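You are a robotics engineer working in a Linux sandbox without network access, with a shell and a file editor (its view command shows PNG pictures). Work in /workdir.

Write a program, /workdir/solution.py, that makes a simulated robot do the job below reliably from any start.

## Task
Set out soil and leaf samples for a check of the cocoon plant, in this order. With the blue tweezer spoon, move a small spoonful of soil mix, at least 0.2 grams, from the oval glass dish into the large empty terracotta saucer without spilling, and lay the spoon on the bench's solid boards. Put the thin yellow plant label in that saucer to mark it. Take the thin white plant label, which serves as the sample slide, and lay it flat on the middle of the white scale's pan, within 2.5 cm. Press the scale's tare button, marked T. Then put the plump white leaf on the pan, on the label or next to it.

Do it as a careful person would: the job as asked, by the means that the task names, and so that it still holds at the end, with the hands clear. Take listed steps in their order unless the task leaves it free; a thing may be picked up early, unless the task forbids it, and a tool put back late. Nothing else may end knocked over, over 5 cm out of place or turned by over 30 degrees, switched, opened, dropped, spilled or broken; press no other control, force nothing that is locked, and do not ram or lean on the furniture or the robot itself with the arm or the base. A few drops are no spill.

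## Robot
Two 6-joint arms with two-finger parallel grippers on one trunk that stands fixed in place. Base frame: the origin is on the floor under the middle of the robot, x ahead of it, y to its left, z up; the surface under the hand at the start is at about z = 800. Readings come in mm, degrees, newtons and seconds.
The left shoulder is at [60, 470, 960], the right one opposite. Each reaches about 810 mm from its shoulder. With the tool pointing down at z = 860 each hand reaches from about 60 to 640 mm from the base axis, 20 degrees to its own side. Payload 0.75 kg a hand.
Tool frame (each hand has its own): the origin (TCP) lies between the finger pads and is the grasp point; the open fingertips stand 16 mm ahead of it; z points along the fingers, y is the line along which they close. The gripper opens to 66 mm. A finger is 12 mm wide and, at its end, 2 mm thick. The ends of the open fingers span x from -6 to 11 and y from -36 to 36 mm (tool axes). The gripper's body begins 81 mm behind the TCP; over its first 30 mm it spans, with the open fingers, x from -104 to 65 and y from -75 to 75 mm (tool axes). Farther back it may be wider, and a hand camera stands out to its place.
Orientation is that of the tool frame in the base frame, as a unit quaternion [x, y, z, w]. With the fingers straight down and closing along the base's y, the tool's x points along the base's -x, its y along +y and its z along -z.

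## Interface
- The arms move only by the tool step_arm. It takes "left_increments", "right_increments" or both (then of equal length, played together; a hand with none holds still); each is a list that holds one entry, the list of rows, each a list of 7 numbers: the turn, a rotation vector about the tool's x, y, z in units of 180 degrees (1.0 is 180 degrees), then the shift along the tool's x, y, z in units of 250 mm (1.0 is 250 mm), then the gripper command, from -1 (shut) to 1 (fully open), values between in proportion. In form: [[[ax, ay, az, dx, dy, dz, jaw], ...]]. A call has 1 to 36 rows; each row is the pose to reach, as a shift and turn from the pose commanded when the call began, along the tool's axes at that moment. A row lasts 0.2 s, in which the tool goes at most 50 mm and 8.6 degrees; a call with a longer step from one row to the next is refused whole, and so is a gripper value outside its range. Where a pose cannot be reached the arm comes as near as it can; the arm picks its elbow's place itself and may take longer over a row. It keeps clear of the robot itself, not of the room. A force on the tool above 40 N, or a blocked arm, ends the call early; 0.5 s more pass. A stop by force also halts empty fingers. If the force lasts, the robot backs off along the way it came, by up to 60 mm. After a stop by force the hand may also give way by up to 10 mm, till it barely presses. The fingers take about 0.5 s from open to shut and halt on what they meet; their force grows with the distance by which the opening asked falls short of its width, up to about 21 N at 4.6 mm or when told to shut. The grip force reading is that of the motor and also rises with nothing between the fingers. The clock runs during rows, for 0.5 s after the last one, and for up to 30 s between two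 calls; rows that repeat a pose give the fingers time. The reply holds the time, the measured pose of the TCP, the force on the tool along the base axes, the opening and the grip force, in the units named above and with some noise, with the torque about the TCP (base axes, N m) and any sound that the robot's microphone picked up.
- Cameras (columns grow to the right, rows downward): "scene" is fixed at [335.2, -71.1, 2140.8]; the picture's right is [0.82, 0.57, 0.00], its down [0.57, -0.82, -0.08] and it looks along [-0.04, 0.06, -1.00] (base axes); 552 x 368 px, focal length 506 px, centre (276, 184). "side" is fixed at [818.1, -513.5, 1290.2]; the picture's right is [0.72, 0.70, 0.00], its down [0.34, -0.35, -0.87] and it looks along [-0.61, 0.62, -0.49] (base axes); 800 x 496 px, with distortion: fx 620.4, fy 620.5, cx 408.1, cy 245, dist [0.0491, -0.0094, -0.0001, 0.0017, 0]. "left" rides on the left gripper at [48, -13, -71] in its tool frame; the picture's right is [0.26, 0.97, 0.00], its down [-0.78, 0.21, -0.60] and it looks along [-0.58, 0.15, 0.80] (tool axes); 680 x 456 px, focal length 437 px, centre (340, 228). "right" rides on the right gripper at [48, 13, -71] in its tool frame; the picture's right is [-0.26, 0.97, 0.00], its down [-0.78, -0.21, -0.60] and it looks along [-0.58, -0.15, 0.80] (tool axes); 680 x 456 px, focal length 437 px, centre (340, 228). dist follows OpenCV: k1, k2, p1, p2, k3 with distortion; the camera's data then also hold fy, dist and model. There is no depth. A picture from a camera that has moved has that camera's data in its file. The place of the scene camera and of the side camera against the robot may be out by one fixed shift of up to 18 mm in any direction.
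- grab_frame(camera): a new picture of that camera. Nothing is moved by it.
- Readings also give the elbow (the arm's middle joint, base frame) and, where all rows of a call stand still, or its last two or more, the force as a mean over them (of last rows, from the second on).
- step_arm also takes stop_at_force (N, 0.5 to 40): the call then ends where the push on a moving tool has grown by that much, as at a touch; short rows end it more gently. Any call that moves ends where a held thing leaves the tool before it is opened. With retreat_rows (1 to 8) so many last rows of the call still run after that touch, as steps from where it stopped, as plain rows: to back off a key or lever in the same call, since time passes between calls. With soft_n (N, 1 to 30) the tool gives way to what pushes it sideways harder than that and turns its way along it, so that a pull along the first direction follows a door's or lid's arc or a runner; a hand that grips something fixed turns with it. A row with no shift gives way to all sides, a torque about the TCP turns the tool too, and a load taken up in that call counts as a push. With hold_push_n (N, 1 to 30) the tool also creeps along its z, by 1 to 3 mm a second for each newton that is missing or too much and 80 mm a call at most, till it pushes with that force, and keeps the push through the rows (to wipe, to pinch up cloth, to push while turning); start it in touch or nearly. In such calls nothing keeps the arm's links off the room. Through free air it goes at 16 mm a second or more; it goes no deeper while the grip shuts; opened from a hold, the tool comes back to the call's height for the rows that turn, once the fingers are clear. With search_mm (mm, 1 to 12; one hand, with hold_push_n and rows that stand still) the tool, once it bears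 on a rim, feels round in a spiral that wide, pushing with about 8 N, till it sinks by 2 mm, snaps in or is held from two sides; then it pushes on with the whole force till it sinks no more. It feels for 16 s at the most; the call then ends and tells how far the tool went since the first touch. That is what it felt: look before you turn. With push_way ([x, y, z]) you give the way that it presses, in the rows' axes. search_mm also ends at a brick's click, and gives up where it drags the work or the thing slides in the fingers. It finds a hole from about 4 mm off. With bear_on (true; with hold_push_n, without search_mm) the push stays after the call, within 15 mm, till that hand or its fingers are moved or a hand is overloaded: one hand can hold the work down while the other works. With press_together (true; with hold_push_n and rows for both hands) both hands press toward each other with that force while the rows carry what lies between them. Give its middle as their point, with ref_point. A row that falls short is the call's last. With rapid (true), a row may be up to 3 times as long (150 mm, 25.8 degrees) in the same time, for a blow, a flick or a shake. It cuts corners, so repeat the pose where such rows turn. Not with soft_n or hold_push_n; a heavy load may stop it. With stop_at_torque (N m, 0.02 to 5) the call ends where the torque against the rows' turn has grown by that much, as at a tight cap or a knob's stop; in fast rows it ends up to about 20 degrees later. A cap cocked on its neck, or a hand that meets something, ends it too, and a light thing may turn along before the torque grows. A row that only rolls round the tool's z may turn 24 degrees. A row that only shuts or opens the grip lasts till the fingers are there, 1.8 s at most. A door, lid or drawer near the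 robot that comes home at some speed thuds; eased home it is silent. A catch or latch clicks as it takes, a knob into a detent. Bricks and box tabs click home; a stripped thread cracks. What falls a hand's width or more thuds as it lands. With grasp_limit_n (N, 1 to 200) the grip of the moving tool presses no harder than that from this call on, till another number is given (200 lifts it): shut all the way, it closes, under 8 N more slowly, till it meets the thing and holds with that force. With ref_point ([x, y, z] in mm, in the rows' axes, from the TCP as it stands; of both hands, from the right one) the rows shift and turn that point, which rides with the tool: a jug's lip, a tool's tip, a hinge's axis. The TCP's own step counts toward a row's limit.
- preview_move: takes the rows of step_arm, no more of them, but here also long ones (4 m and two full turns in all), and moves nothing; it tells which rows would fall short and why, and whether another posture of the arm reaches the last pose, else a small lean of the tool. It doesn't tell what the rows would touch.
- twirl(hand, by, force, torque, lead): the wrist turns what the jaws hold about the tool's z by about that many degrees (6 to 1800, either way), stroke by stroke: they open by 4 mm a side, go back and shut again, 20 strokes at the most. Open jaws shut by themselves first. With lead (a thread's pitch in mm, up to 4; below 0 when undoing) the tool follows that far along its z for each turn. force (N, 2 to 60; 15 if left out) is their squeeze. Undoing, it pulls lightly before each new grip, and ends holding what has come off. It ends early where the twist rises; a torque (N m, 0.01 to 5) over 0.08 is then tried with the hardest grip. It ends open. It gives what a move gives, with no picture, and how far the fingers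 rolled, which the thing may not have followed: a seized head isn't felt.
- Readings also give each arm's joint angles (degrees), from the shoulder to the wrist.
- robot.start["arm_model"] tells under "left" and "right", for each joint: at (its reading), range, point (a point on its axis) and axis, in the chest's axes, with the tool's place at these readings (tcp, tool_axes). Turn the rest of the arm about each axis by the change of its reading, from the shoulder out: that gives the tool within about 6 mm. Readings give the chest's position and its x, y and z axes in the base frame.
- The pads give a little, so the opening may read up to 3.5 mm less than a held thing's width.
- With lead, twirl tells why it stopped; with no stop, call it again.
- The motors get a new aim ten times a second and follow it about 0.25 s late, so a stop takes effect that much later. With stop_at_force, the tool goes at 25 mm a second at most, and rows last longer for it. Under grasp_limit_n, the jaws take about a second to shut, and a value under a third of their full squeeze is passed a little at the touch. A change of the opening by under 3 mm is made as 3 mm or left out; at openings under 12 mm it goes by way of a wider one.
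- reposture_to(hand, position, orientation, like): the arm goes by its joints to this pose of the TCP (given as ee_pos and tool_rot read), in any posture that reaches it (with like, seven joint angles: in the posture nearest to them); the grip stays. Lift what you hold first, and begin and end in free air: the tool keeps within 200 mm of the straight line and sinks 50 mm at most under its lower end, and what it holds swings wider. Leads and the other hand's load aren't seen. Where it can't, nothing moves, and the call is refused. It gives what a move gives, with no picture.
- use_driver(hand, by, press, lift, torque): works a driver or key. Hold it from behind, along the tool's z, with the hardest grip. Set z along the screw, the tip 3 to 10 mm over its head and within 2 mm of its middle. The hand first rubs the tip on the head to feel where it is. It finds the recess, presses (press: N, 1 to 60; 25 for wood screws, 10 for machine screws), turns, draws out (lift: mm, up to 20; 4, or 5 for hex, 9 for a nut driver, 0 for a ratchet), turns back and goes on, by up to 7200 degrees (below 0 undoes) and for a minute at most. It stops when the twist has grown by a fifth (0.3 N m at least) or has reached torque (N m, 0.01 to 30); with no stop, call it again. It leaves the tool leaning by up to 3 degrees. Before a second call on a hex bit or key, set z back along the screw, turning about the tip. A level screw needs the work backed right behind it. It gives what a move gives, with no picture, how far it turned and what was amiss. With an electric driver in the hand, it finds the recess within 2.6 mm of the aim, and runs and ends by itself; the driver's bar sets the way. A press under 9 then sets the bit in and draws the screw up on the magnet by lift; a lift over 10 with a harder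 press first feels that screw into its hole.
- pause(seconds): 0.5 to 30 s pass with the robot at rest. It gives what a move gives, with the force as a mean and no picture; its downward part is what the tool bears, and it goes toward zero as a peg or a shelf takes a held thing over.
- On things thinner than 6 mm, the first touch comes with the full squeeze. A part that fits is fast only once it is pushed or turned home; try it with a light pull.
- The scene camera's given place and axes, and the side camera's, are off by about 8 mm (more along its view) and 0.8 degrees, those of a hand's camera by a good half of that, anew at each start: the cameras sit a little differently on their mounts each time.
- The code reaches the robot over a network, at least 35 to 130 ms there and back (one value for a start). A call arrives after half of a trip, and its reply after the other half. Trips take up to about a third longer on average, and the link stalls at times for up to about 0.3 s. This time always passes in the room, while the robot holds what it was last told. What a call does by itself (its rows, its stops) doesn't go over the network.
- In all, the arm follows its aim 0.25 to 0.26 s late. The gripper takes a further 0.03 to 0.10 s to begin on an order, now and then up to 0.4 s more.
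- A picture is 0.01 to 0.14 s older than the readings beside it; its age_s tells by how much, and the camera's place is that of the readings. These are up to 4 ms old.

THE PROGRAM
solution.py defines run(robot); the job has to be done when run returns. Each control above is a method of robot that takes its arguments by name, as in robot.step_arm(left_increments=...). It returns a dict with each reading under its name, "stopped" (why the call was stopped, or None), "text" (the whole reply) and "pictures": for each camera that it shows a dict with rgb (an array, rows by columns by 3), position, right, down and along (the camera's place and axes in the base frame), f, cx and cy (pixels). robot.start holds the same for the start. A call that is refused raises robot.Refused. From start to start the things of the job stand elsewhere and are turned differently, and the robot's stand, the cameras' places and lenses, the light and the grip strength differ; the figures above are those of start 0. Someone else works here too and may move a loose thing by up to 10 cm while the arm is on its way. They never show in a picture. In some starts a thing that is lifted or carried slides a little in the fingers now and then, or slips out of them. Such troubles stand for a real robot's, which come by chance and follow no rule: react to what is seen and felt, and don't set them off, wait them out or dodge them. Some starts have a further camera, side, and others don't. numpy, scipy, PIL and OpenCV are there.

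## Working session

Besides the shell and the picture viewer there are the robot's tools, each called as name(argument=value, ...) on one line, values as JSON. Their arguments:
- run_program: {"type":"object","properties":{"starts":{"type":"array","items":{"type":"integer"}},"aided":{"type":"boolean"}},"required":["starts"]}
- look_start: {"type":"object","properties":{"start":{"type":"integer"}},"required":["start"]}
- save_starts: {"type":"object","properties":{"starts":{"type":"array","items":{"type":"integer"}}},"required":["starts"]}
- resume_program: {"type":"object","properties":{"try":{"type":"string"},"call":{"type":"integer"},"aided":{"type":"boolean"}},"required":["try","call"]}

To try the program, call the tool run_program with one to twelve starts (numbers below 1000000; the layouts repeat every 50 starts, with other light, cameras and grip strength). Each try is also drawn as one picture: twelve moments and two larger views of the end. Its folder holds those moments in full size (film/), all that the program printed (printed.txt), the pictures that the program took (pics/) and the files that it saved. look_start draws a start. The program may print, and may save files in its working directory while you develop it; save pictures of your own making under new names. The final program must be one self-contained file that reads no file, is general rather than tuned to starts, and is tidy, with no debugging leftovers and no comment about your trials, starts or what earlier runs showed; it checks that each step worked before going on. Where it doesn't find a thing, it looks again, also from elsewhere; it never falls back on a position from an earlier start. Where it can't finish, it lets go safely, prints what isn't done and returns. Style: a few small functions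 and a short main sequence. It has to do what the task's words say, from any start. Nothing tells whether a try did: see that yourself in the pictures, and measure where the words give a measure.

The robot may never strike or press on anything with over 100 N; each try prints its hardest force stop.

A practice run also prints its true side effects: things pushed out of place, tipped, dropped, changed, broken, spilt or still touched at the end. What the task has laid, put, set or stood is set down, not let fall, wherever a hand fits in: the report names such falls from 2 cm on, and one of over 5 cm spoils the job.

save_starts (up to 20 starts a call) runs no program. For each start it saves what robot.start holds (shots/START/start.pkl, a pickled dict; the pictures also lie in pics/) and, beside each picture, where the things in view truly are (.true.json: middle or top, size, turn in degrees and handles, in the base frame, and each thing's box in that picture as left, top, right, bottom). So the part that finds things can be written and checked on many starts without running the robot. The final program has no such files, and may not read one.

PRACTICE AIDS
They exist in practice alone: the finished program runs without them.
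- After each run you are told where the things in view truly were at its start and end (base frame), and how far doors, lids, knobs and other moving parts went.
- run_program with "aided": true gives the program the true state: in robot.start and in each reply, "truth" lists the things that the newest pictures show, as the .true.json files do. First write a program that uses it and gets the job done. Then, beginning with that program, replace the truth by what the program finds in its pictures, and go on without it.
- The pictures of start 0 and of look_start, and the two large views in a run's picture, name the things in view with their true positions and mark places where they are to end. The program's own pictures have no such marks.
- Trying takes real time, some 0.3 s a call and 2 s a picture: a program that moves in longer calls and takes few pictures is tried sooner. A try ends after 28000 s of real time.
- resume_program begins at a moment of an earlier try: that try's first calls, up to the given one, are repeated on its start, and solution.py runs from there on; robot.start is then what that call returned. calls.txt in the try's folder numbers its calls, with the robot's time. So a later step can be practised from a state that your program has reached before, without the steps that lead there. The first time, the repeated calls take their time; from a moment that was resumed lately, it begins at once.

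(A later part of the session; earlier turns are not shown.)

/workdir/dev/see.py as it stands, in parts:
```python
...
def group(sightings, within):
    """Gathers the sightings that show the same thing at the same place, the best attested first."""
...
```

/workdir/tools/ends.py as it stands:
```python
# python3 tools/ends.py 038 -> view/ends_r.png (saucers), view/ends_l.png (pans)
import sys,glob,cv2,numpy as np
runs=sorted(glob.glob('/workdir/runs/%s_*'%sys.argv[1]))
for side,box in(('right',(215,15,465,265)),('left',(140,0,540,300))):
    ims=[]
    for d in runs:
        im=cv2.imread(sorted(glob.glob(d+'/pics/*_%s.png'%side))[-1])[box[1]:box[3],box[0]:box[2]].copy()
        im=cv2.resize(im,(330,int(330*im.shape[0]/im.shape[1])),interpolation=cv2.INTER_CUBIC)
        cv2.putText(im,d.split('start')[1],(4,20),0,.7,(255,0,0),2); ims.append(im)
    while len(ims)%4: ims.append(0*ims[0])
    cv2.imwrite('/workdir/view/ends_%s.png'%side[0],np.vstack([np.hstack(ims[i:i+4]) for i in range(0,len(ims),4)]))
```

run_program(starts=[7002,7054,7106,7157,7210,7261,7312,7363,7414,7465,7516,7568])

```text
start 7002: the program ran to its end; ended at 386 s after 199 calls; force stops 0; side effects: none; picture: runs/040_start7002/film.png
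truly, at the start (base frame, mm): tweezer spoon middle [284.0, -196.0, 805.0], turned 107.0 degrees; oval glass dish middle [410.0, 45.0, 826.0], turned 0.0 degrees; pot saucer middle [431.0, -205.0, 810.0], turned -175.0 degrees; plant label middle [570.0, -130.0, 861.0], turned 0.0 degrees; plant label middle [576.0, 220.0, 848.0], turned 0.0 degrees; kitchen scale pan top [408.0, 290.0, 818.0], turned -90.0 degrees; kitchen scale tare button middle [304.0, 235.0, 819.0], slid to -0.0 (shut 0.0, open 2.0); cocoon plant leaf middle [544.0, 244.0, 805.0], turned -35.0 degrees; sprung prong of the tweezer spoon middle [285.0, -224.0, 805.0], turned to -0.0 degrees (shut 0.0, open 15.0); little terracotta pot middle [570.0, -130.0, 830.0], turned -90.0 degrees; kitchen scale middle [390.0, 290.0, 809.0], turned -90.0 degrees; shrivelled leaf middle [543.0, -232.0, 803.0], turned -55.0 degrees; tool drawer middle [416.0, 0.0, 705.0], slid to 0.0 (shut 0.0, open 320.0); cream glazed pot middle [575.0, -385.0, 858.0], turned -90.0 degrees; little terracotta pot middle [620.0, 220.0, 830.0], turned -90.0 degrees
truly, at the end (base frame, mm): tweezer spoon middle [283.0, -198.0, 805.0], turned 99.0 degrees; oval glass dish middle [410.0, 45.0, 826.0], turned 0.0 degrees; pot saucer middle [431.0, -205.0, 810.0], turned -175.0 degrees; potting bench top [460.0, 0.0, 800.0], turned -90.0 degrees; plant label middle [431.0, -217.0, 809.0], turned -3.0 degrees; plant label middle [409.0, 290.0, 818.0], turned 0.0 degrees; kitchen scale pan top [408.0, 290.0, 818.0], turned -90.0 degrees; kitchen scale tare button middle [304.0, 235.0, 819.0], slid to -0.0 (shut 0.0, open 2.0); cocoon plant leaf middle [408.0, 305.0, 823.0], turned -2.0 degrees; kitchen scale middle [390.0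, 290.0, 809.0], turned -90.0 degrees; sprung prong of the tweezer spoon middle [281.0, -227.0, 805.0], turned to -0.0 degrees (shut 0.0, open 15.0); cream glazed pot middle [575.0, -385.0, 858.0], turned -90.0 degrees; lid middle [600.0, 555.0, 894.0], turned -90.0 degrees; shrivelled leaf middle [543.0, -232.0, 803.0], turned -55.0 degrees; pebble cup middle [575.0, -545.0, 838.0], turned -90.0 degrees; fertiliser jar middle [600.0, 555.0, 849.0], turned -90.0 degrees
truly, parts that move: kitchen scale tare button slides from 0 (shut) to 2 (open) mm: -0 at the start, -0 to 1.3 on the way, -0 at the end; sprung prong of the tweezer spoon turns from 0 (shut) to 15 (open) degrees: -0 at the start, -0 to -0 on the way, -0 at the end; tool drawer slides from 0 (shut) to 320 (open) mm: 0 at the start, 0 to 0 on the way, 0 at the end; label drawer slides from 0 (shut) to 320 (open) mm: 0 at the start, 0 to 0 on the way, 0 at the end
All done.

start 7054: the program ran to its end; ended at 406 s after 205 calls; force stops 0; side effects: none; picture: runs/040_start7054/film.png
truly, at the start (base frame, mm): tweezer spoon middle [322.0, -226.0, 805.0], turned 86.0 degrees; oval glass dish middle [410.0, 45.0, 826.0], turned 0.0 degrees; pot saucer middle [425.0, -203.0, 810.0], turned 174.0 degrees; potting bench top [460.0, 0.0, 800.0], turned -90.0 degrees; plant label middle [570.0, -130.0, 861.0], turned 0.0 degrees; plant label middle [576.0, 220.0, 848.0], turned 0.0 degrees; kitchen scale pan top [408.0, 290.0, 818.0], turned -90.0 degrees; kitchen scale tare button middle [304.0, 235.0, 819.0], slid to -0.0 (shut 0.0, open 2.0); cocoon plant leaf middle [532.0, 268.0, 805.0], turned 55.0 degrees; sprung prong of the tweezer spoon middle [313.0, -253.0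, 805.0], turned to -0.0 degrees (shut 0.0, open 15.0); little terracotta pot middle [570.0, -130.0, 830.0], turned -90.0 degrees; kitchen scale middle [390.0, 290.0, 809.0], turned -90.0 degrees; shrivelled leaf middle [543.0, -232.0, 803.0], turned -55.0 degrees; little terracotta pot middle [620.0, 220.0, 830.0], turned -90.0 degrees; cream glazed pot middle [575.0, -385.0, 858.0], turned -90.0 degrees
truly, at the end (base frame, mm): tweezer spoon middle [320.0, -227.0, 805.0], turned 100.0 degrees; oval glass dish middle [410.0, 45.0, 826.0], turned 0.0 degrees; pot saucer middle [425.0, -203.0, 810.0], turned 174.0 degrees; potting bench top [460.0, 0.0, 800.0], turned -90.0 degrees; plant label middle [422.0, -213.0, 805.0], turned -1.0 degrees; plant label middle [410.0, 288.0, 818.0], turned 1.0 degrees; kitchen scale pan top [408.0, 290.0, 818.0], turned -90.0 degrees; kitchen scale tare button middle [304.0, 235.0, 819.0], slid to -0.0 (shut 0.0, open 2.0); cocoon plant leaf middle [404.0, 311.0, 823.0], turned -180.0 degrees; kitchen scale middle [390.0, 290.0, 809.0], turned -90.0 degrees; sprung prong of the tweezer spoon middle [318.0, -255.0, 805.0], turned to -0.0 degrees (shut 0.0, open 15.0); cream glazed pot middle [575.0, -385.0, 858.0], turned -90.0 degrees; lid middle [600.0, 555.0, 894.0], turned -90.0 degrees; shrivelled leaf middle [543.0, -232.0, 803.0], turned -55.0 degrees; pebble cup middle [575.0, -545.0, 838.0], turned -90.0 degrees; fertiliser jar middle [600.0, 555.0, 849.0], turned -90.0 degrees
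truly, parts that move: kitchen scale tare button slides from 0 (shut) to 2 (open) mm: -0 at the start, -0 to 2 on the way, -0 at the end; sprung prong of the tweezer spoon turns from 0 (shut) to 15 (open) degrees: -0 at the start, -0 to -0 on the way, -0 at the end; tool drawer slides from 0 (shut) to 320 (open) mm: 0 at the start, 0 to 0 on the way, 0 at the end
All done.

start 7106: the program ran to its end; ended at 407 s after 209 calls; force stops 0; side effects: none; picture: runs/040_start7106/film.png
truly, at the start (base frame, mm): tweezer spoon middle [275.0, -257.0, 805.0], turned 92.0 degrees; oval glass dish middle [410.0, -55.0, 826.0], turned 0.0 degrees; pot saucer middle [430.0, -260.0, 810.0], turned -90.0 degrees; potting bench top [460.0, -100.0, 800.0], turned -90.0 degrees; plant label middle [570.0, -230.0, 861.0], turned 0.0 degrees; plant label middle [576.0, 120.0, 848.0], turned 0.0 degrees; kitchen scale pan top [408.0, 190.0, 818.0], turned -90.0 degrees; kitchen scale tare button middle [304.0, 135.0, 819.0], slid to -0.0 (shut 0.0, open 2.0); cocoon plant leaf middle [539.0, 221.0, 805.0], turned -129.0 degrees; sprung prong of the tweezer spoon middle [269.0, -285.0, 805.0], turned to -0.0 degrees (shut 0.0, open 15.0); kitchen scale middle [390.0, 190.0, 809.0], turned -90.0 degrees; little terracotta pot middle [570.0, -230.0, 830.0], turned -90.0 degrees; tool drawer middle [416.0, -100.0, 705.0], slid to 0.0 (shut 0.0, open 320.0); shrivelled leaf middle [543.0, -332.0, 803.0], turned -55.0 degrees; little terracotta pot middle [620.0, 120.0, 830.0], turned -90.0 degrees
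truly, at the end (base frame, mm): tweezer spoon middle [277.0, -262.0, 805.0], turned 99.0 degrees; oval glass dish middle [410.0, -55.0, 826.0], turned 0.0 degrees; pot saucer middle [430.0, -260.0, 810.0], turned -90.0 degrees; potting bench top [460.0, -100.0, 800.0], turned -90.0 degrees; plant label middle [427.0, -269.0, 805.0], turned 1.0 degrees; plant label middle [410.0, 190.0, 818.0], turned 1.0 degrees; kitchen scale pan top [408.0, 190.0, 818.0], turned -90.0 degrees; kitchen scale tare button middle [304.0, 135.0, 819.0], slid to -0.0 (shut 0.0, open 2.0); cocoon plant leaf middle [406.0, 208.0, 823.0], turned -177.0 degrees; sprung prong of the tweezer spoon middle [275.0, -290.0, 805.0], turned to -0.0 degrees (shut 0.0, open 15.0); kitchen scale middle [390.0, 190.0, 809.0], turned -90.0 degrees; lid middle [600.0, 455.0, 894.0], turned -90.0 degrees; shrivelled leaf middle [543.0, -332.0, 803.0], turned -55.0 degrees; cream glazed pot middle [575.0, -485.0, 858.0], turned -90.0 degrees; fertiliser jar middle [600.0, 455.0, 849.0], turned -90.0 degrees; label drawer middle [417.0, 438.0, 705.0], slid to 0.0 (shut 0.0, open 320.0)
truly, parts that move: kitchen scale tare button slides from 0 (shut) to 2 (open) mm: -0 at the start, -0 to 2 on the way, -0 at the end; sprung prong of the tweezer spoon turns from 0 (shut) to 15 (open) degrees: -0 at the start, -0 to -0 on the way, -0 at the end; tool drawer slides from 0 (shut) to 320 (open) mm: 0 at the start, 0 to 0 on the way, 0 at the end; label drawer slides from 0 (shut) to 320 (open) mm: 0 at the start, 0 to 0 on the way, 0 at the end
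All done.

start 7157: the program ran to its end; ended at 385 s after 198 calls; force stops 0; side effects: none; picture: runs/040_start7157/film.png
truly, at the start (base frame, mm): tweezer spoon middle [295.0, -258.0, 805.0], turned 126.0 degrees; oval glass dish middle [410.0, -5.0, 826.0], turned 0.0 degrees; pot saucer middle [430.0, -210.0, 810.0], turned -90.0 degrees; potting bench top [460.0, -50.0, 800.0], turned -90.0 degrees; plant label middle [570.0, -180.0, 861.0], turned 0.0 degrees; plant label middle [576.0, 170.0, 848.0], turned 0.0 degrees; kitchen scale pan top [408.0, 240.0, 818.0], turned -90.0 degrees; kitchen scale tare button middle [304.0, 185.0, 819.0], slid to -0.0 (shut 0.0, open 2.0); cocoon plant leaf middle [548.0, 329.0, 805.0], turned -78.0 degrees; kitchen scale middle [390.0, 240.0, 809.0], turned -90.0 degrees; sprung prong of the tweezer spoon middle [306.0, -285.0, 805.0], turned to -0.0 degrees (shut 0.0, open 15.0); little terracotta pot middle [570.0, -180.0, 830.0], turned -90.0 degrees; tool drawer middle [416.0, -50.0, 705.0], slid to 0.0 (shut 0.0, open 320.0); shrivelled leaf middle [543.0, -282.0, 803.0], turned -55.0 degrees; little terracotta pot middle [620.0, 170.0, 830.0], turned -90.0 degrees; fertiliser saucer middle [625.0, 340.0, 809.0], turned -90.0 degrees
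truly, at the end (base frame, mm): tweezer spoon middle [294.0, -264.0, 805.0], turned 99.0 degrees; oval glass dish middle [410.0, -5.0, 826.0], turned 0.0 degrees; pot saucer middle [430.0, -210.0, 810.0], turned -90.0 degrees; potting bench top [460.0, -50.0, 800.0], turned -90.0 degrees; plant label middle [430.0, -216.0, 805.0], turned 2.0 degrees; plant label middle [410.0, 239.0, 818.0], turned 2.0 degrees; kitchen scale pan top [408.0, 240.0, 818.0], turned -90.0 degrees; kitchen scale tare button middle [304.0, 185.0, 819.0], slid to -0.0 (shut 0.0, open 2.0); cocoon plant leaf middle [409.0, 259.0, 823.0], turned 2.0 degrees; sprung prong of the tweezer spoon middle [292.0, -293.0, 805.0], turned to -0.0 degrees (shut 0.0, open 15.0); kitchen scale middle [390.0, 240.0, 809.0], turned -90.0 degrees; cream glazed pot middle [575.0, -435.0, 858.0], turned -90.0 degrees; lid middle [600.0, 505.0, 894.0], turned -90.0 degrees; shrivelled leaf middle [543.0, -282.0, 803.0], turned -55.0 degrees; fertiliser jar middle [600.0, 505.0, 849.0], turned -90.0 degrees; label drawer middle [417.0, 488.0, 705.0], slid to -0.0 (shut 0.0, open 320.0)
truly, parts that move: kitchen scale tare button slides from 0 (shut) to 2 (open) mm: -0 at the start, -0 to 2 on the way, -0 at the end; sprung prong of the tweezer spoon turns from 0 (shut) to 15 (open) degrees: -0 at the start, -0 to -0 on the way, -0 at the end; tool drawer slides from 0 (shut) to 320 (open) mm: 0 at the start, 0 to 0 on the way, 0 at the end; cloth drawer slides from 0 (shut) to 320 (open) mm: 0 at the start, 0 to 0 on the way, 0 at the end; label drawer slides from 0 (shut) to 320 (open) mm: -0 at the start, -0 to -0 on the way, -0 at the end
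All done.

start 7210: the program ran to its end; ended at 382 s after 195 calls; force stops 0; side effects: none; picture: runs/040_start7210/film.png
truly, at the start (base frame, mm): tweezer spoon middle [324.0, -265.0, 805.0], turned 102.0 degrees; oval glass dish middle [410.0, -5.0, 826.0], turned 0.0 degrees; pot saucer middle [432.0, -256.0, 810.0], turned -89.0 degrees; potting bench top [460.0, -50.0, 800.0], turned -90.0 degrees; plant label middle [570.0, -180.0, 861.0], turned 0.0 degrees; plant label middle [576.0, 170.0, 848.0], turned 0.0 degrees; kitchen scale pan top [408.0, 240.0, 818.0], turned -90.0 degrees; kitchen scale tare button middle [304.0, 185.0, 819.0], slid to -0.0 (shut 0.0, open 2.0); cocoon plant leaf middle [523.0, 369.0, 805.0], turned 174.0 degrees; kitchen scale middle [390.0, 240.0, 809.0], turned -90.0 degrees; sprung prong of the tweezer spoon middle [323.0, -293.0, 805.0], turned to -0.0 degrees (shut 0.0, open 15.0); little terracotta pot middle [570.0, -180.0, 830.0], turned -90.0 degrees; shrivelled leaf middle [543.0, -282.0, 803.0], turned -55.0 degrees; little terracotta pot middle [620.0, 170.0, 830.0], turned -90.0 degrees; fertiliser saucer middle [625.0, 340.0, 809.0], turned -90.0 degrees; cream glazed pot middle [575.0, -435.0, 858.0], turned -90.0 degrees
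truly, at the end (base frame, mm): tweezer spoon middle [310.0, -268.0, 805.0], turned 100.0 degrees; oval glass dish middle [410.0, -5.0, 826.0], turned 0.0 degrees; pot saucer middle [432.0, -256.0, 810.0], turned -89.0 degrees; potting bench top [460.0, -50.0, 800.0], turned -90.0 degrees; plant label middle [434.0, -277.0, 810.0], turned 2.0 degrees; plant label middle [411.0, 238.0, 818.0], turned 2.0 degrees; kitchen scale pan top [408.0, 240.0, 818.0], turned -90.0 degrees; kitchen scale tare button middle [304.0, 185.0, 819.0], slid to -0.0 (shut 0.0, open 2.0); cocoon plant leaf middle [404.0, 258.0, 823.0], turned -179.0 degrees; sprung prong of the tweezer spoon middle [308.0, -296.0, 805.0], turned to -0.0 degrees (shut 0.0, open 15.0); kitchen scale middle [390.0, 240.0, 809.0], turned -90.0 degrees; lid middle [600.0, 505.0, 894.0], turned -90.0 degrees; cream glazed pot middle [575.0, -435.0, 858.0], turned -90.0 degrees; shrivelled leaf middle [543.0, -282.0, 803.0], turned -55.0 degrees; fertiliser jar middle [600.0, 505.0, 849.0], turned -90.0 degrees; fertiliser saucer middle [625.0, 340.0, 809.0], turned -90.0 degrees
truly, parts that move: kitchen scale tare button slides from 0 (shut) to 2 (open) mm: -0 at the start, -0 to 1.1 on the way, -0 at the end; sprung prong of the tweezer spoon turns from 0 (shut) to 15 (open) degrees: -0 at the start, -0 to -0 on the way, -0 at the end; tool drawer slides from 0 (shut) to 320 (open) mm: 0 at the start, 0 to 0 on the way, 0 at the end; cloth drawer slides from 0 (shut) to 320 (open) mm: 0 at the start, 0 to 0 on the way, 0 at the end
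All done.

start 7261: the program ran to its end; ended at 386 s after 193 calls; force stops 0; side effects: none; picture: runs/040_start7261/film.png
truly, at the start (base frame, mm): tweezer spoon middle [271.0, -236.0, 805.0], turned 87.0 degrees; oval glass dish middle [410.0, -5.0, 826.0], turned 0.0 degrees; pot saucer middle [400.0, -236.0, 810.0], turned -139.0 degrees; potting bench top [460.0, -50.0, 800.0], turned -90.0 degrees; plant label middle [570.0, -180.0, 861.0], turned 0.0 degrees; plant label middle [576.0, 170.0, 848.0], turned 0.0 degrees; kitchen scale pan top [408.0, 240.0, 818.0], turned -90.0 degrees; kitchen scale tare button middle [304.0, 185.0, 819.0], slid to -0.0 (shut 0.0, open 2.0); cocoon plant leaf middle [527.0, 360.0, 805.0], turned 109.0 degrees; sprung prong of the tweezer spoon middle [263.0, -263.0, 805.0], turned to -0.0 degrees (shut 0.0, open 15.0); little terracotta pot middle [570.0, -180.0, 830.0], turned -90.0 degrees; kitchen scale middle [390.0, 240.0, 809.0], turned -90.0 degrees; tool drawer middle [416.0, -50.0, 705.0], slid to 0.0 (shut 0.0, open 320.0); shrivelled leaf middle [543.0, -282.0, 803.0], turned -55.0 degrees; cream glazed pot middle [575.0, -435.0, 858.0], turned -90.0 degrees; little terracotta pot middle [620.0, 170.0, 830.0], turned -90.0 degrees
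truly, at the end (base frame, mm): tweezer spoon middle [271.0, -239.0, 805.0], turned 101.0 degrees; oval glass dish middle [410.0, -5.0, 826.0], turned 0.0 degrees; pot saucer middle [400.0, -236.0, 810.0], turned -139.0 degrees; potting bench top [460.0, -50.0, 800.0], turned -90.0 degrees; plant label middle [398.0, -245.0, 805.0], turned -2.0 degrees; plant label middle [406.0, 238.0, 818.0], turned 1.0 degrees; kitchen scale pan top [408.0, 240.0, 818.0], turned -90.0 degrees; kitchen scale tare button middle [304.0, 185.0, 819.0], slid to -0.0 (shut 0.0, open 2.0); cocoon plant leaf middle [404.0, 257.0, 823.0], turned 178.0 degrees; kitchen scale middle [390.0, 240.0, 809.0], turned -90.0 degrees; cream glazed pot middle [575.0, -435.0, 858.0], turned -90.0 degrees; lid middle [600.0, 505.0, 894.0], turned -90.0 degrees; shrivelled leaf middle [543.0, -282.0, 803.0], turned -55.0 degrees; fertiliser jar middle [600.0, 505.0, 849.0], turned -90.0 degrees; label drawer middle [417.0, 488.0, 705.0], slid to 0.0 (shut 0.0, open 320.0); little terracotta pot middle [570.0, -180.0, 830.0], turned -90.0 degrees
truly, parts that move: kitchen scale tare button slides from 0 (shut) to 2 (open) mm: -0 at the start, -0 to 1.6 on the way, -0 at the end; sprung prong of the tweezer spoon turns from 0 (shut) to 15 (open) degrees: -0 at the start, -0 to -0 on the way, -0 at the end; tool drawer slides from 0 (shut) to 320 (open) mm: 0 at the start, 0 to 0 on the way, 0 at the end; label drawer slides from 0 (shut) to 320 (open) mm: 0 at the start, 0 to 0 on the way, 0 at the end; cloth drawer slides from 0 (shut) to 320 (open) mm: 0 at the start, 0 to 0 on the way, 0 at the end
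All done.

start 7312: the program ran to its end; ended at 397 s after 212 calls; force stops 0; side effects: none; picture: runs/040_start7312/film.png
truly, at the start (base frame, mm): tweezer spoon middle [276.0, -168.0, 805.0], turned 134.0 degrees; oval glass dish middle [410.0, 45.0, 826.0], turned 0.0 degrees; pot saucer middle [430.0, -160.0, 810.0], turned -90.0 degrees; potting bench top [460.0, 0.0, 800.0], turned -90.0 degrees; plant label middle [570.0, -130.0, 861.0], turned 0.0 degrees; plant label middle [576.0, 220.0, 848.0], turned 0.0 degrees; kitchen scale pan top [408.0, 290.0, 818.0], turned -90.0 degrees; kitchen scale tare button middle [304.0, 235.0, 819.0], slid to -0.0 (shut 0.0, open 2.0); cocoon plant leaf middle [596.0, 303.0, 805.0], turned -18.0 degrees; kitchen scale middle [390.0, 290.0, 809.0], turned -90.0 degrees; sprung prong of the tweezer spoon middle [290.0, -193.0, 805.0], turned to -0.0 degrees (shut 0.0, open 15.0); little terracotta pot middle [620.0, 220.0, 830.0], turned -90.0 degrees; fertiliser saucer middle [625.0, 390.0, 809.0], turned -90.0 degrees; little terracotta pot middle [570.0, -130.0, 830.0], turned -90.0 degrees; lid middle [600.0, 555.0, 894.0], turned -90.0 degrees; shrivelled leaf middle [543.0, -232.0, 803.0], turned -55.0 degrees
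truly, at the end (base frame, mm): tweezer spoon middle [273.0, -171.0, 805.0], turned 99.0 degrees; oval glass dish middle [410.0, 45.0, 826.0], turned 0.0 degrees; pot saucer middle [430.0, -160.0, 810.0], turned -90.0 degrees; potting bench top [460.0, 0.0, 800.0], turned -90.0 degrees; plant label middle [423.0, -168.0, 809.0], turned -14.0 degrees; plant label middle [412.0, 291.0, 818.0], turned 1.0 degrees; kitchen scale pan top [408.0, 290.0, 818.0], turned -90.0 degrees; kitchen scale tare button middle [304.0, 235.0, 819.0], slid to -0.0 (shut 0.0, open 2.0); cocoon plant leaf middle [409.0, 269.0, 823.0], turned 2.0 degrees; kitchen scale middle [390.0, 290.0, 809.0], turned -90.0 degrees; sprung prong of the tweezer spoon middle [271.0, -199.0, 805.0], turned to -0.0 degrees (shut 0.0, open 15.0); cream glazed pot middle [575.0, -385.0, 858.0], turned -90.0 degrees; shrivelled leaf middle [543.0, -232.0, 803.0], turned -55.0 degrees; pebble cup middle [575.0, -545.0, 838.0], turned -90.0 degrees; fertiliser saucer middle [625.0, 390.0, 809.0], turned -90.0 degrees; label drawer middle [417.0, 538.0, 705.0], slid to 0.0 (shut 0.0, open 320.0)
truly, parts that move: kitchen scale tare button slides from 0 (shut) to 2 (open) mm: -0 at the start, -0 to 2 on the way, -0 at the end; sprung prong of the tweezer spoon turns from 0 (shut) to 15 (open) degrees: -0 at the start, -0 to -0 on the way, -0 at the end; tool drawer slides from 0 (shut) to 320 (open) mm: 0 at the start, 0 to 0 on the way, 0 at the end; label drawer slides from 0 (shut) to 320 (open) mm: 0 at the start, 0 to 0 on the way, 0 at the end; cloth drawer slides from 0 (shut) to 320 (open) mm: 0 at the start, 0 to 0 on the way, 0 at the end
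All done.

start 7363: the program ran to its end; ended at 403 s after 208 calls; force stops 0; side effects: none; picture: runs/040_start7363/film.png
truly, at the start (base frame, mm): tweezer spoon middle [286.0, -300.0, 805.0], turned 143.0 degrees; oval glass dish middle [410.0, -5.0, 826.0], turned 0.0 degrees; pot saucer middle [430.0, -210.0, 810.0], turned -90.0 degrees; potting bench top [460.0, -50.0, 800.0], turned -90.0 degrees; plant label middle [570.0, -180.0, 861.0], turned 0.0 degrees; plant label middle [576.0, 170.0, 848.0], turned 0.0 degrees; kitchen scale pan top [408.0, 240.0, 818.0], turned -90.0 degrees; kitchen scale tare button middle [304.0, 185.0, 819.0], slid to -0.0 (shut 0.0, open 2.0); cocoon plant leaf middle [628.0, 249.0, 805.0], turned 35.0 degrees; sprung prong of the tweezer spoon middle [304.0, -322.0, 805.0], turned to -0.0 degrees (shut 0.0, open 15.0); little terracotta pot middle [570.0, -180.0, 830.0], turned -90.0 degrees; kitchen scale middle [390.0, 240.0, 809.0], turned -90.0 degrees; shrivelled leaf middle [543.0, -282.0, 803.0], turned -55.0 degrees; little terracotta pot middle [620.0, 170.0, 830.0], turned -90.0 degrees; cream glazed pot middle [575.0, -435.0, 858.0], turned -90.0 degrees
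truly, at the end (base frame, mm): tweezer spoon middle [281.0, -302.0, 805.0], turned 99.0 degrees; oval glass dish middle [410.0, -5.0, 826.0], turned 0.0 degrees; pot saucer middle [430.0, -210.0, 810.0], turned -90.0 degrees; potting bench top [460.0, -50.0, 800.0], turned -90.0 degrees; plant label middle [425.0, -218.0, 805.0], turned -15.0 degrees; plant label middle [410.0, 241.0, 818.0], turned 1.0 degrees; kitchen scale pan top [408.0, 240.0, 818.0], turned -90.0 degrees; kitchen scale tare button middle [304.0, 185.0, 819.0], slid to -0.0 (shut 0.0, open 2.0); cocoon plant leaf middle [413.0, 261.0, 823.0], turned -123.0 degrees; sprung prong of the tweezer spoon middle [279.0, -331.0, 805.0], turned to -0.0 degrees (shut 0.0, open 15.0); kitchen scale middle [390.0, 240.0, 809.0], turned -90.0 degrees; lid middle [600.0, 505.0, 894.0], turned -90.0 degrees; cream glazed pot middle [575.0, -435.0, 858.0], turned -90.0 degrees; shrivelled leaf middle [543.0, -282.0, 803.0], turned -55.0 degrees; fertiliser jar middle [600.0, 505.0, 849.0], turned -90.0 degrees; fertiliser saucer middle [625.0, 340.0, 809.0], turned -90.0 degrees
truly, parts that move: kitchen scale tare button slides from 0 (shut) to 2 (open) mm: -0 at the start, -0 to 2 on the way, -0 at the end; sprung prong of the tweezer spoon turns from 0 (shut) to 15 (open) degrees: -0 at the start, -0 to -0 on the way, -0 at the end; tool drawer slides from 0 (shut) to 320 (open) mm: 0 at the start, 0 to 0 on the way, 0 at the end
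All done.

start 7414: the program ran to its end; ended at 451 s after 224 calls; force stops 0; side effects: none; picture: runs/040_start7414/film.png
truly, at the start (base frame, mm): tweezer spoon middle [281.0, -197.0, 805.0], turned 123.0 degrees; oval glass dish middle [410.0, -5.0, 826.0], turned 0.0 degrees; pot saucer middle [430.0, -210.0, 810.0], turned -90.0 degrees; potting bench top [460.0, -50.0, 800.0], turned -90.0 degrees; plant label middle [570.0, -180.0, 861.0], turned 0.0 degrees; plant label middle [576.0, 170.0, 848.0], turned 0.0 degrees; kitchen scale pan top [408.0, 240.0, 818.0], turned -90.0 degrees; kitchen scale tare button middle [304.0, 185.0, 819.0], slid to -0.0 (shut 0.0, open 2.0); cocoon plant leaf middle [529.0, 199.0, 805.0], turned 65.0 degrees; kitchen scale middle [390.0, 240.0, 809.0], turned -90.0 degrees; sprung prong of the tweezer spoon middle [290.0, -223.0, 805.0], turned to -0.0 degrees (shut 0.0, open 15.0); little terracotta pot middle [620.0, 170.0, 830.0], turned -90.0 degrees; little terracotta pot middle [570.0, -180.0, 830.0], turned -90.0 degrees; shrivelled leaf middle [543.0, -282.0, 803.0], turned -55.0 degrees; fertiliser saucer middle [625.0, 340.0, 809.0], turned -90.0 degrees
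truly, at the end (base frame, mm): tweezer spoon middle [279.0, -199.0, 805.0], turned 99.0 degrees; oval glass dish middle [410.0, -5.0, 826.0], turned 0.0 degrees; pot saucer middle [430.0, -210.0, 810.0], turned -90.0 degrees; potting bench top [460.0, -50.0, 800.0], turned -90.0 degrees; plant label middle [424.0, -213.0, 809.0], turned -16.0 degrees; plant label middle [408.0, 240.0, 818.0], turned 3.0 degrees; kitchen scale pan top [408.0, 240.0, 818.0], turned -90.0 degrees; kitchen scale tare button middle [304.0, 185.0, 819.0], slid to -0.0 (shut 0.0, open 2.0); cocoon plant leaf middle [411.0, 259.0, 823.0], turned 1.0 degrees; kitchen scale middle [390.0, 240.0, 809.0], turned -90.0 degrees; sprung prong of the tweezer spoon middle [276.0, -227.0, 805.0], turned to -0.0 degrees (shut 0.0, open 15.0); cream glazed pot middle [575.0, -435.0, 858.0], turned -90.0 degrees; lid middle [600.0, 505.0, 894.0], turned -90.0 degrees; shrivelled leaf middle [543.0, -282.0, 803.0], turned -55.0 degrees; fertiliser jar middle [600.0, 505.0, 849.0], turned -90.0 degrees; little terracotta pot middle [570.0, -180.0, 830.0], turned -90.0 degrees
truly, parts that move: kitchen scale tare button slides from 0 (shut) to 2 (open) mm: -0 at the start, -0 to 1.9 on the way, -0 at the end; sprung prong of the tweezer spoon turns from 0 (shut) to 15 (open) degrees: -0 at the start, -0 to -0 on the way, -0 at the end; tool drawer slides from 0 (shut) to 320 (open) mm: 0 at the start, 0 to 0 on the way, 0 at the end
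Trouble: the left arm was stopped: stopped in row 3 (left hand): the held thing left the tool; the commanded pose is now the measured one
All done.

start 7465: the program ran to its end; ended at 404 s after 196 calls; force stops 0; side effects: none; picture: runs/040_start7465/film.png
truly, at the start (base frame, mm): tweezer spoon middle [289.0, -346.0, 805.0], turned 139.0 degrees; oval glass dish middle [410.0, -55.0, 826.0], turned 0.0 degrees; pot saucer middle [430.0, -260.0, 810.0], turned -90.0 degrees; potting bench top [460.0, -100.0, 800.0], turned -90.0 degrees; plant label middle [570.0, -230.0, 861.0], turned 0.0 degrees; plant label middle [576.0, 120.0, 848.0], turned 0.0 degrees; kitchen scale pan top [408.0, 190.0, 818.0], turned -90.0 degrees; kitchen scale tare button middle [304.0, 135.0, 819.0], slid to -0.0 (shut 0.0, open 2.0); cocoon plant leaf middle [489.0, 314.0, 805.0], turned -145.0 degrees; kitchen scale middle [390.0, 190.0, 809.0], turned -90.0 degrees; sprung prong of the tweezer spoon middle [305.0, -369.0, 805.0], turned to -0.0 degrees (shut 0.0, open 15.0); little terracotta pot middle [570.0, -230.0, 830.0], turned -90.0 degrees; shrivelled leaf middle [543.0, -332.0, 803.0], turned -55.0 degrees; little terracotta pot middle [620.0, 120.0, 830.0], turned -90.0 degrees; fertiliser saucer middle [625.0, 290.0, 809.0], turned -90.0 degrees; lid middle [600.0, 455.0, 894.0], turned -90.0 degrees
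truly, at the end (base frame, mm): tweezer spoon middle [289.0, -349.0, 805.0], turned 99.0 degrees; oval glass dish middle [410.0, -55.0, 826.0], turned 0.0 degrees; pot saucer middle [430.0, -260.0, 810.0], turned -90.0 degrees; potting bench top [460.0, -100.0, 800.0], turned -90.0 degrees; plant label middle [429.0, -268.0, 805.0], turned 2.0 degrees; plant label middle [412.0, 190.0, 818.0], turned 1.0 degrees; kitchen scale pan top [408.0, 190.0, 818.0], turned -90.0 degrees; kitchen scale tare button middle [304.0, 135.0, 819.0], slid to -0.0 (shut 0.0, open 2.0); cocoon plant leaf middle [406.0, 212.0, 823.0], turned 180.0 degrees; sprung prong of the tweezer spoon middle [287.0, -377.0, 805.0], turned to -0.0 degrees (shut 0.0, open 15.0); kitchen scale middle [390.0, 190.0, 809.0], turned -90.0 degrees; lid middle [600.0, 455.0, 894.0], turned -90.0 degrees; shrivelled leaf middle [543.0, -332.0, 803.0], turned -55.0 degrees; cream glazed pot middle [575.0, -485.0, 858.0], turned -90.0 degrees; fertiliser jar middle [600.0, 455.0, 849.0], turned -90.0 degrees; little terracotta pot middle [570.0, -230.0, 830.0], turned -90.0 degrees
truly, parts that move: kitchen scale tare button slides from 0 (shut) to 2 (open) mm: -0 at the start, -0 to 2 on the way, -0 at the end; sprung prong of the tweezer spoon turns from 0 (shut) to 15 (open) degrees: -0 at the start, -0 to -0 on the way, -0 at the end; tool drawer slides from 0 (shut) to 320 (open) mm: 0 at the start, 0 to 0 on the way, 0 at the end
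All done.

start 7516: the program ran to its end; ended at 408 s after 215 calls; force stops 0; side effects: none; picture: runs/040_start7516/film.png
truly, at the start (base frame, mm): tweezer spoon middle [327.0, -356.0, 805.0], turned 139.0 degrees; oval glass dish middle [460.0, -55.0, 826.0], turned 0.0 degrees; pot saucer middle [480.0, -260.0, 810.0], turned -90.0 degrees; potting bench top [510.0, -100.0, 800.0], turned -90.0 degrees; plant label middle [620.0, -230.0, 861.0], turned 0.0 degrees; plant label middle [626.0, 120.0, 848.0], turned 0.0 degrees; kitchen scale pan top [458.0, 190.0, 818.0], turned -90.0 degrees; kitchen scale tare button middle [354.0, 135.0, 819.0], slid to -0.0 (shut 0.0, open 2.0); cocoon plant leaf middle [718.0, 198.0, 805.0], turned 49.0 degrees; kitchen scale middle [440.0, 190.0, 809.0], turned -90.0 degrees; sprung prong of the tweezer spoon middle [343.0, -379.0, 805.0], turned to -0.0 degrees (shut 0.0, open 15.0); little terracotta pot middle [620.0, -230.0, 830.0], turned -90.0 degrees; tool drawer middle [466.0, -100.0, 705.0], slid to 0.0 (shut 0.0, open 320.0); little terracotta pot middle [670.0, 120.0, 830.0], turned -90.0 degrees; shrivelled leaf middle [593.0, -332.0, 803.0], turned -55.0 degrees
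truly, at the end (base frame, mm): tweezer spoon middle [327.0, -358.0, 805.0], turned 99.0 degrees; oval glass dish middle [460.0, -55.0, 826.0], turned 0.0 degrees; pot saucer middle [480.0, -260.0, 810.0], turned -90.0 degrees; potting bench top [510.0, -100.0, 800.0], turned -90.0 degrees; plant label middle [476.0, -268.0, 809.0], turned -16.0 degrees; plant label middle [460.0, 188.0, 818.0], turned 31.0 degrees; kitchen scale pan top [458.0, 190.0, 818.0], turned -90.0 degrees; kitchen scale tare button middle [354.0, 135.0, 819.0], slid to -0.0 (shut 0.0, open 2.0); cocoon plant leaf middle [467.0, 170.0, 823.0], turned 3.0 degrees; sprung prong of the tweezer spoon middle [325.0, -387.0, 805.0], turned to -0.0 degrees (shut 0.0, open 15.0); kitchen scale middle [440.0, 190.0, 809.0], turned -90.0 degrees; lid middle [650.0, 455.0, 894.0], turned -90.0 degrees; shrivelled leaf middle [593.0, -332.0, 803.0], turned -55.0 degrees; cream glazed pot middle [625.0, -485.0, 858.0], turned -90.0 degrees; fertiliser jar middle [650.0, 455.0, 849.0], turned -90.0 degrees; little terracotta pot middle [620.0, -230.0, 830.0], turned -90.0 degrees
truly, parts that move: kitchen scale tare button slides from 0 (shut) to 2 (open) mm: -0 at the start, -0 to 1.9 on the way, -0 at the end; sprung prong of the tweezer spoon turns from 0 (shut) to 15 (open) degrees: -0 at the start, -0 to -0 on the way, -0 at the end; tool drawer slides from 0 (shut) to 320 (open) mm: 0 at the start, 0 to 0 on the way, 0 at the end; dial turns from 0 (shut) to 355 (open) degrees: 0 at the start, 0 to 0 on the way, 0 at the end; label drawer slides from 0 (shut) to 320 (open) mm: 0 at the start, 0 to 0 on the way, 0 at the end
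All done.

start 7568: the program ran to its end; ended at 374 s after 194 calls; force stops 0; side effects: none; picture: runs/040_start7568/film.png
truly, at the start (base frame, mm): tweezer spoon middle [319.0, -195.0, 805.0], turned 132.0 degrees; oval glass dish middle [422.0, 16.0, 826.0], turned 5.0 degrees; pot saucer middle [480.0, -210.0, 810.0], turned -90.0 degrees; potting bench top [510.0, -50.0, 800.0], turned -90.0 degrees; plant label middle [620.0, -180.0, 861.0], turned 0.0 degrees; plant label middle [626.0, 170.0, 848.0], turned 0.0 degrees; kitchen scale pan top [458.0, 240.0, 818.0], turned -90.0 degrees; kitchen scale tare button middle [354.0, 185.0, 819.0], slid to -0.0 (shut 0.0, open 2.0); cocoon plant leaf middle [553.0, 367.0, 805.0], turned 41.0 degrees; sprung prong of the tweezer spoon middle [332.0, -220.0, 805.0], turned to -0.0 degrees (shut 0.0, open 15.0); kitchen scale middle [440.0, 240.0, 809.0], turned -90.0 degrees; little terracotta pot middle [620.0, -180.0, 830.0], turned -90.0 degrees; shrivelled leaf middle [593.0, -282.0, 803.0], turned -55.0 degrees
truly, at the end (base frame, mm): tweezer spoon middle [317.0, -198.0, 805.0], turned 99.0 degrees; oval glass dish middle [422.0, 16.0, 826.0], turned 5.0 degrees; pot saucer middle [480.0, -210.0, 810.0], turned -90.0 degrees; potting bench top [510.0, -50.0, 800.0], turned -90.0 degrees; plant label middle [477.0, -218.0, 805.0], turned 1.0 degrees; plant label middle [459.0, 240.0, 818.0], turned 2.0 degrees; kitchen scale pan top [458.0, 240.0, 818.0], turned -90.0 degrees; kitchen scale tare button middle [354.0, 185.0, 819.0], slid to -0.0 (shut 0.0, open 2.0); cocoon plant leaf middle [458.0, 262.0, 823.0], turned 2.0 degrees; sprung prong of the tweezer spoon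 middle [315.0, -227.0, 805.0], turned to -0.0 degrees (shut 0.0, open 15.0); kitchen scale middle [440.0, 240.0, 809.0], turned -90.0 degrees; cream glazed pot middle [625.0, -435.0, 858.0], turned -90.0 degrees; lid middle [650.0, 505.0, 894.0], turned -90.0 degrees; shrivelled leaf middle [593.0, -282.0, 803.0], turned -55.0 degrees; fertiliser jar middle [650.0, 505.0, 849.0], turned -90.0 degrees
truly, parts that move: kitchen scale tare button slides from 0 (shut) to 2 (open) mm: -0 at the start, -0 to 1.7 on the way, -0 at the end; sprung prong of the tweezer spoon turns from 0 (shut) to 15 (open) degrees: -0 at the start, -0 to -0 on the way, -0 at the end; label drawer slides from 0 (shut) to 320 (open) mm: 0 at the start, 0 to 0 on the way, 0 at the end; tool drawer slides from 0 (shut) to 320 (open) mm: 0 at the start, 0 to 0 on the way, 0 at the end
All done.
```

```bash
cd /workdir && python3 tools/ends.py 040; ls runs/040_start7210; sed -n 1,3p runs/040_start7210/calls.txt | cut -c1-300; grep -n -i "click\|heard" runs/040_start7210/calls.txt | cut -c1-300 | head; grep -h "heard" runs/03[67]*/dev.txt | sed 's/.*\] //' | sort | uniq -c | sort -rn | head -8
```

```text
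calls.txt
film
film.png
pics
printed.txt
solution.py
1 0.8 s reposture_to
2 4.8 s step_arm
3 5.6 s reposture_to
     24 ['heard: click']
```

View /workdir/view/ends_r.png

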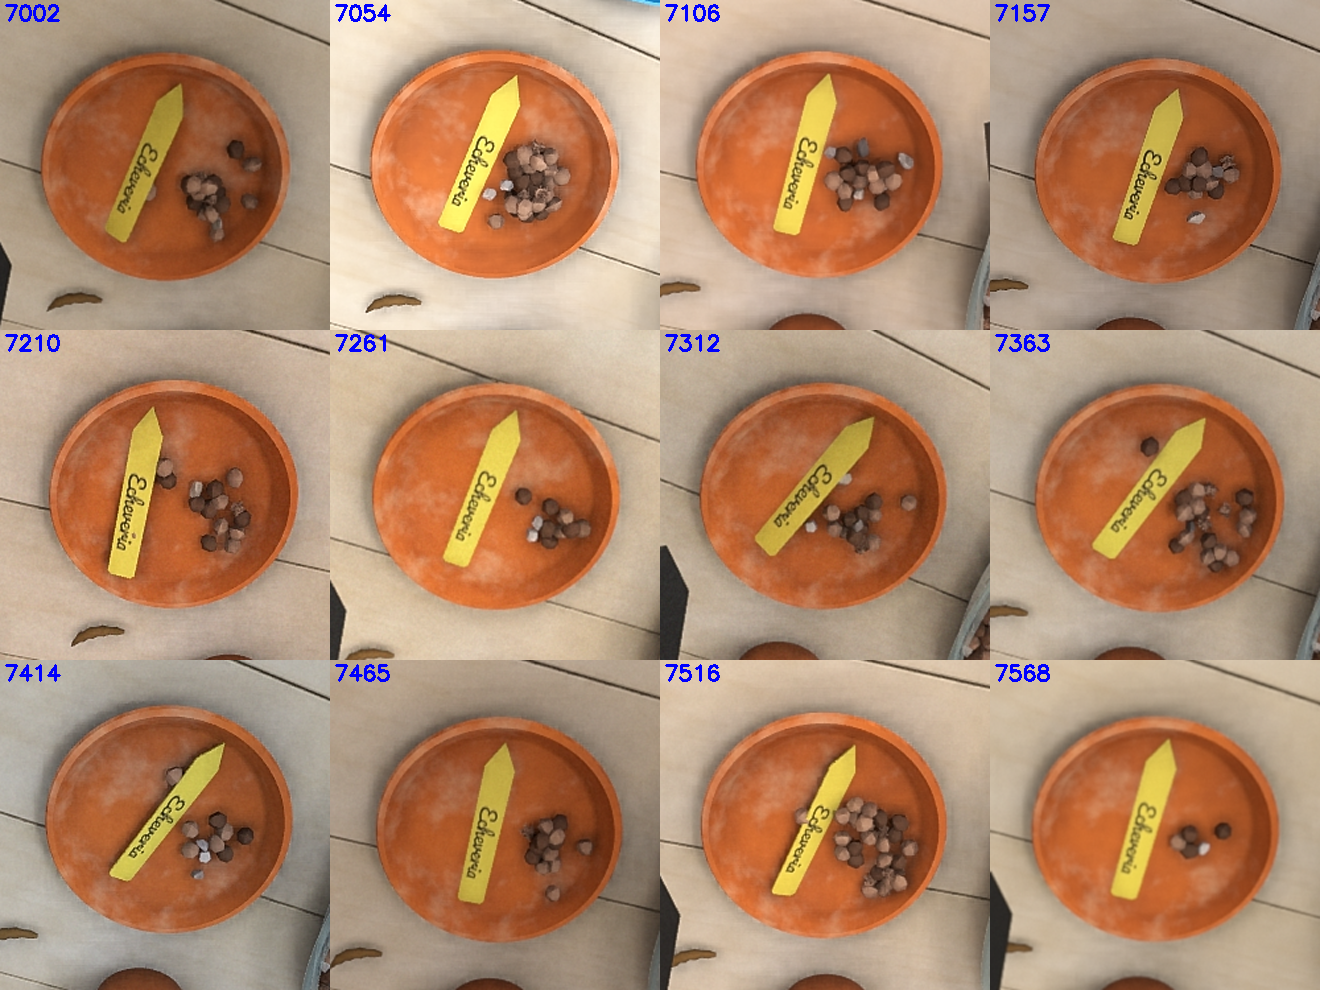

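View /workdir/view/ends_l.png

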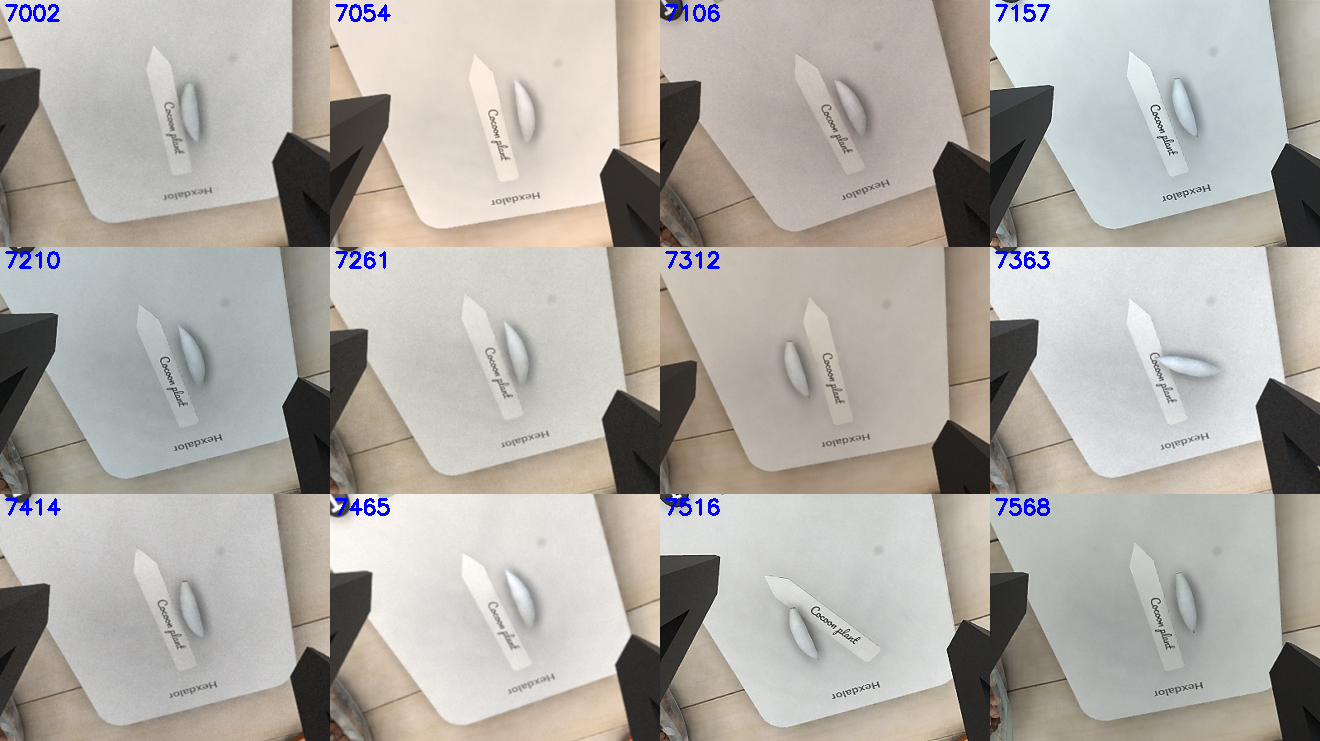

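```bash
cd /workdir && cat runs/040_start7414/printed.txt; sed -n 165,224p runs/040_start7414/calls.txt | tr '\n' ';' | cut -c1-2200; ls runs/040_start7414/pics | tail -40 | tr '\n' ' '
```

```text
Trouble: the left arm was stopped: stopped in row 3 (left hand): the held thing left the tool; the commanded pose is now the measured one
All done.
165 342.4 s grab_frame;166 343.9 s step_arm;167 346.5 s step_arm;168 346.6 s grab_frame;169 351.1 s step_arm;170 351.3 s grab_frame;171 352.7 s step_arm;172 359.1 s step_arm;173 360.2 s step_arm;174 360.3 s grab_frame;175 362.4 s step_arm;176 363.4 s step_arm;177 364.5 s step_arm;178 365.5 s step_arm;179 366.6 s step_arm;180 368.0 s step_arm;181 370.8 s step_arm;182 372.4 s step_arm;183 373.9 s step_arm;184 375.3 s step_arm;185 377.7 s step_arm;186 378.6 s reposture_to;187 384.7 s step_arm;188 384.8 s grab_frame;189 387.6 s step_arm;190 387.7 s grab_frame;191 389.1 s step_arm;192 391.8 s step_arm;193 392.0 s grab_frame;194 393.9 s step_arm;195 394.0 s grab_frame;196 398.6 s step_arm;197 398.8 s grab_frame;198 400.2 s step_arm;199 406.4 s step_arm;200 407.5 s step_arm;201 407.6 s grab_frame;202 409.7 s step_arm;203 410.8 s step_arm;204 412.2 s step_arm;205 414.4 s step_arm;206 416.5 s step_arm;207 421.0 s step_arm;208 422.1 s step_arm;209 422.2 s grab_frame;210 424.1 s step_arm;211 425.1 s step_arm;212 426.1 s step_arm;213 427.6 s step_arm;214 429.0 s step_arm;215 431.0 s step_arm;216 432.9 s step_arm;217 440.6 s step_arm;218 440.7 s grab_frame;219 443.5 s step_arm;220 443.6 s grab_frame;221 445.1 s step_arm;222 447.7 s step_arm;223 447.9 s grab_frame;224 451.4 s step_arm;
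176_left.json 176_left.png 179_left.json 179_left.png 181_left.json 181_left.png 183_left.json 183_left.png 187_left.json 187_left.png 194_left.json 194_left.png 196_left.json 196_left.png 200_left.json 200_left.png 202_left.json 202_left.png 206_left.json 206_left.png 221_left.json 221_left.png 224_left.json 224_left.png 227_left.json 227_left.png 229_left.json 229_left.png 231_left.json 231_left.png 236_left.json 236_left.png 244_left.json 244_left.png 254_left.json 254_left.png 256_left.json 256_left.png 259_left.json 259_left.png 
```

```bash
cd /workdir && python3 - <<'E'
from PIL import Image,ImageDraw
n=[200,202,206,221,224,231,236,244]
W=Image.new('RGB',(4*340,2*228))
for k,i in enumerate(n):
    im=Image.open(f'runs/040_start7414/pics/{i}_left.png').resize((340,228)); ImageDraw.Draw(im).text((3,3),str(i),fill=(0,0,255)); W.paste(im,(k%4*340,k//4*228))
W.save('view/s7414.png')
E
```

```text
(no output)
```

View /workdir/view/s7414.png

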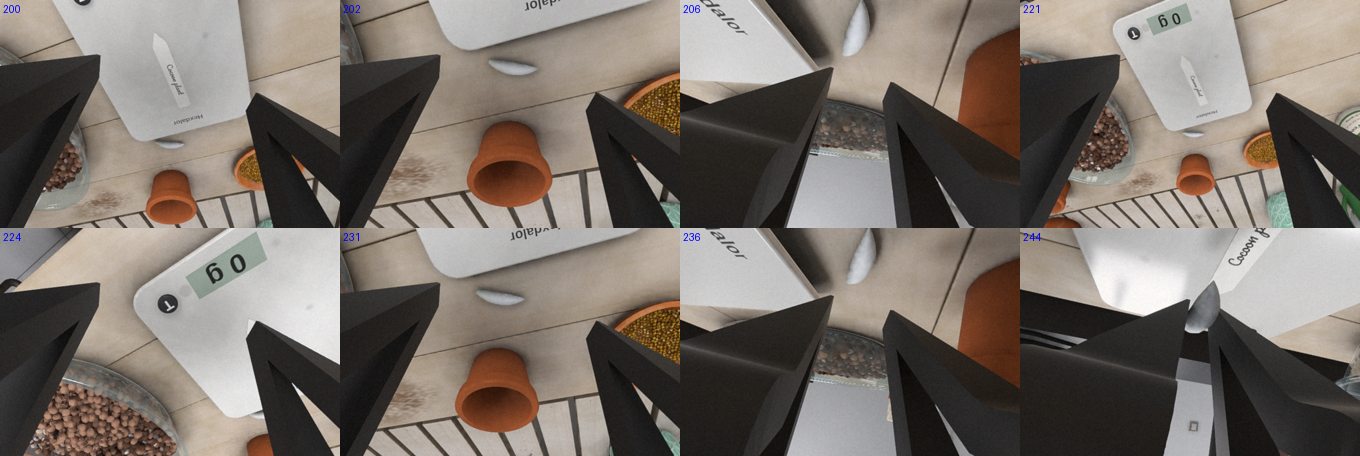

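```bash
cd /workdir && python3 - <<'E'
from PIL import Image,ImageDraw
import glob,re
rows=[]
for s in (7210,7002):
    f=sorted(glob.glob(f'runs/040_start{s}/pics/*_left.png'),key=lambda p:int(re.search(r'/(\d+)_left',p).group(1)))
    rows.append(f[-20:])
W=Image.new('RGB',(7*200,6*134))
for r,f in enumerate(rows):
    for k,p in enumerate(f):
        im=Image.open(p).resize((200,134),Image.LANCZOS); ImageDraw.Draw(im).text((3,3),p.split('/')[-1][:3],fill=(0,0,255)); W.paste(im,(k%7*200,(3*r+k//7)*134))
W.save('view/tare.png')
E
```

```text
(no output)
```

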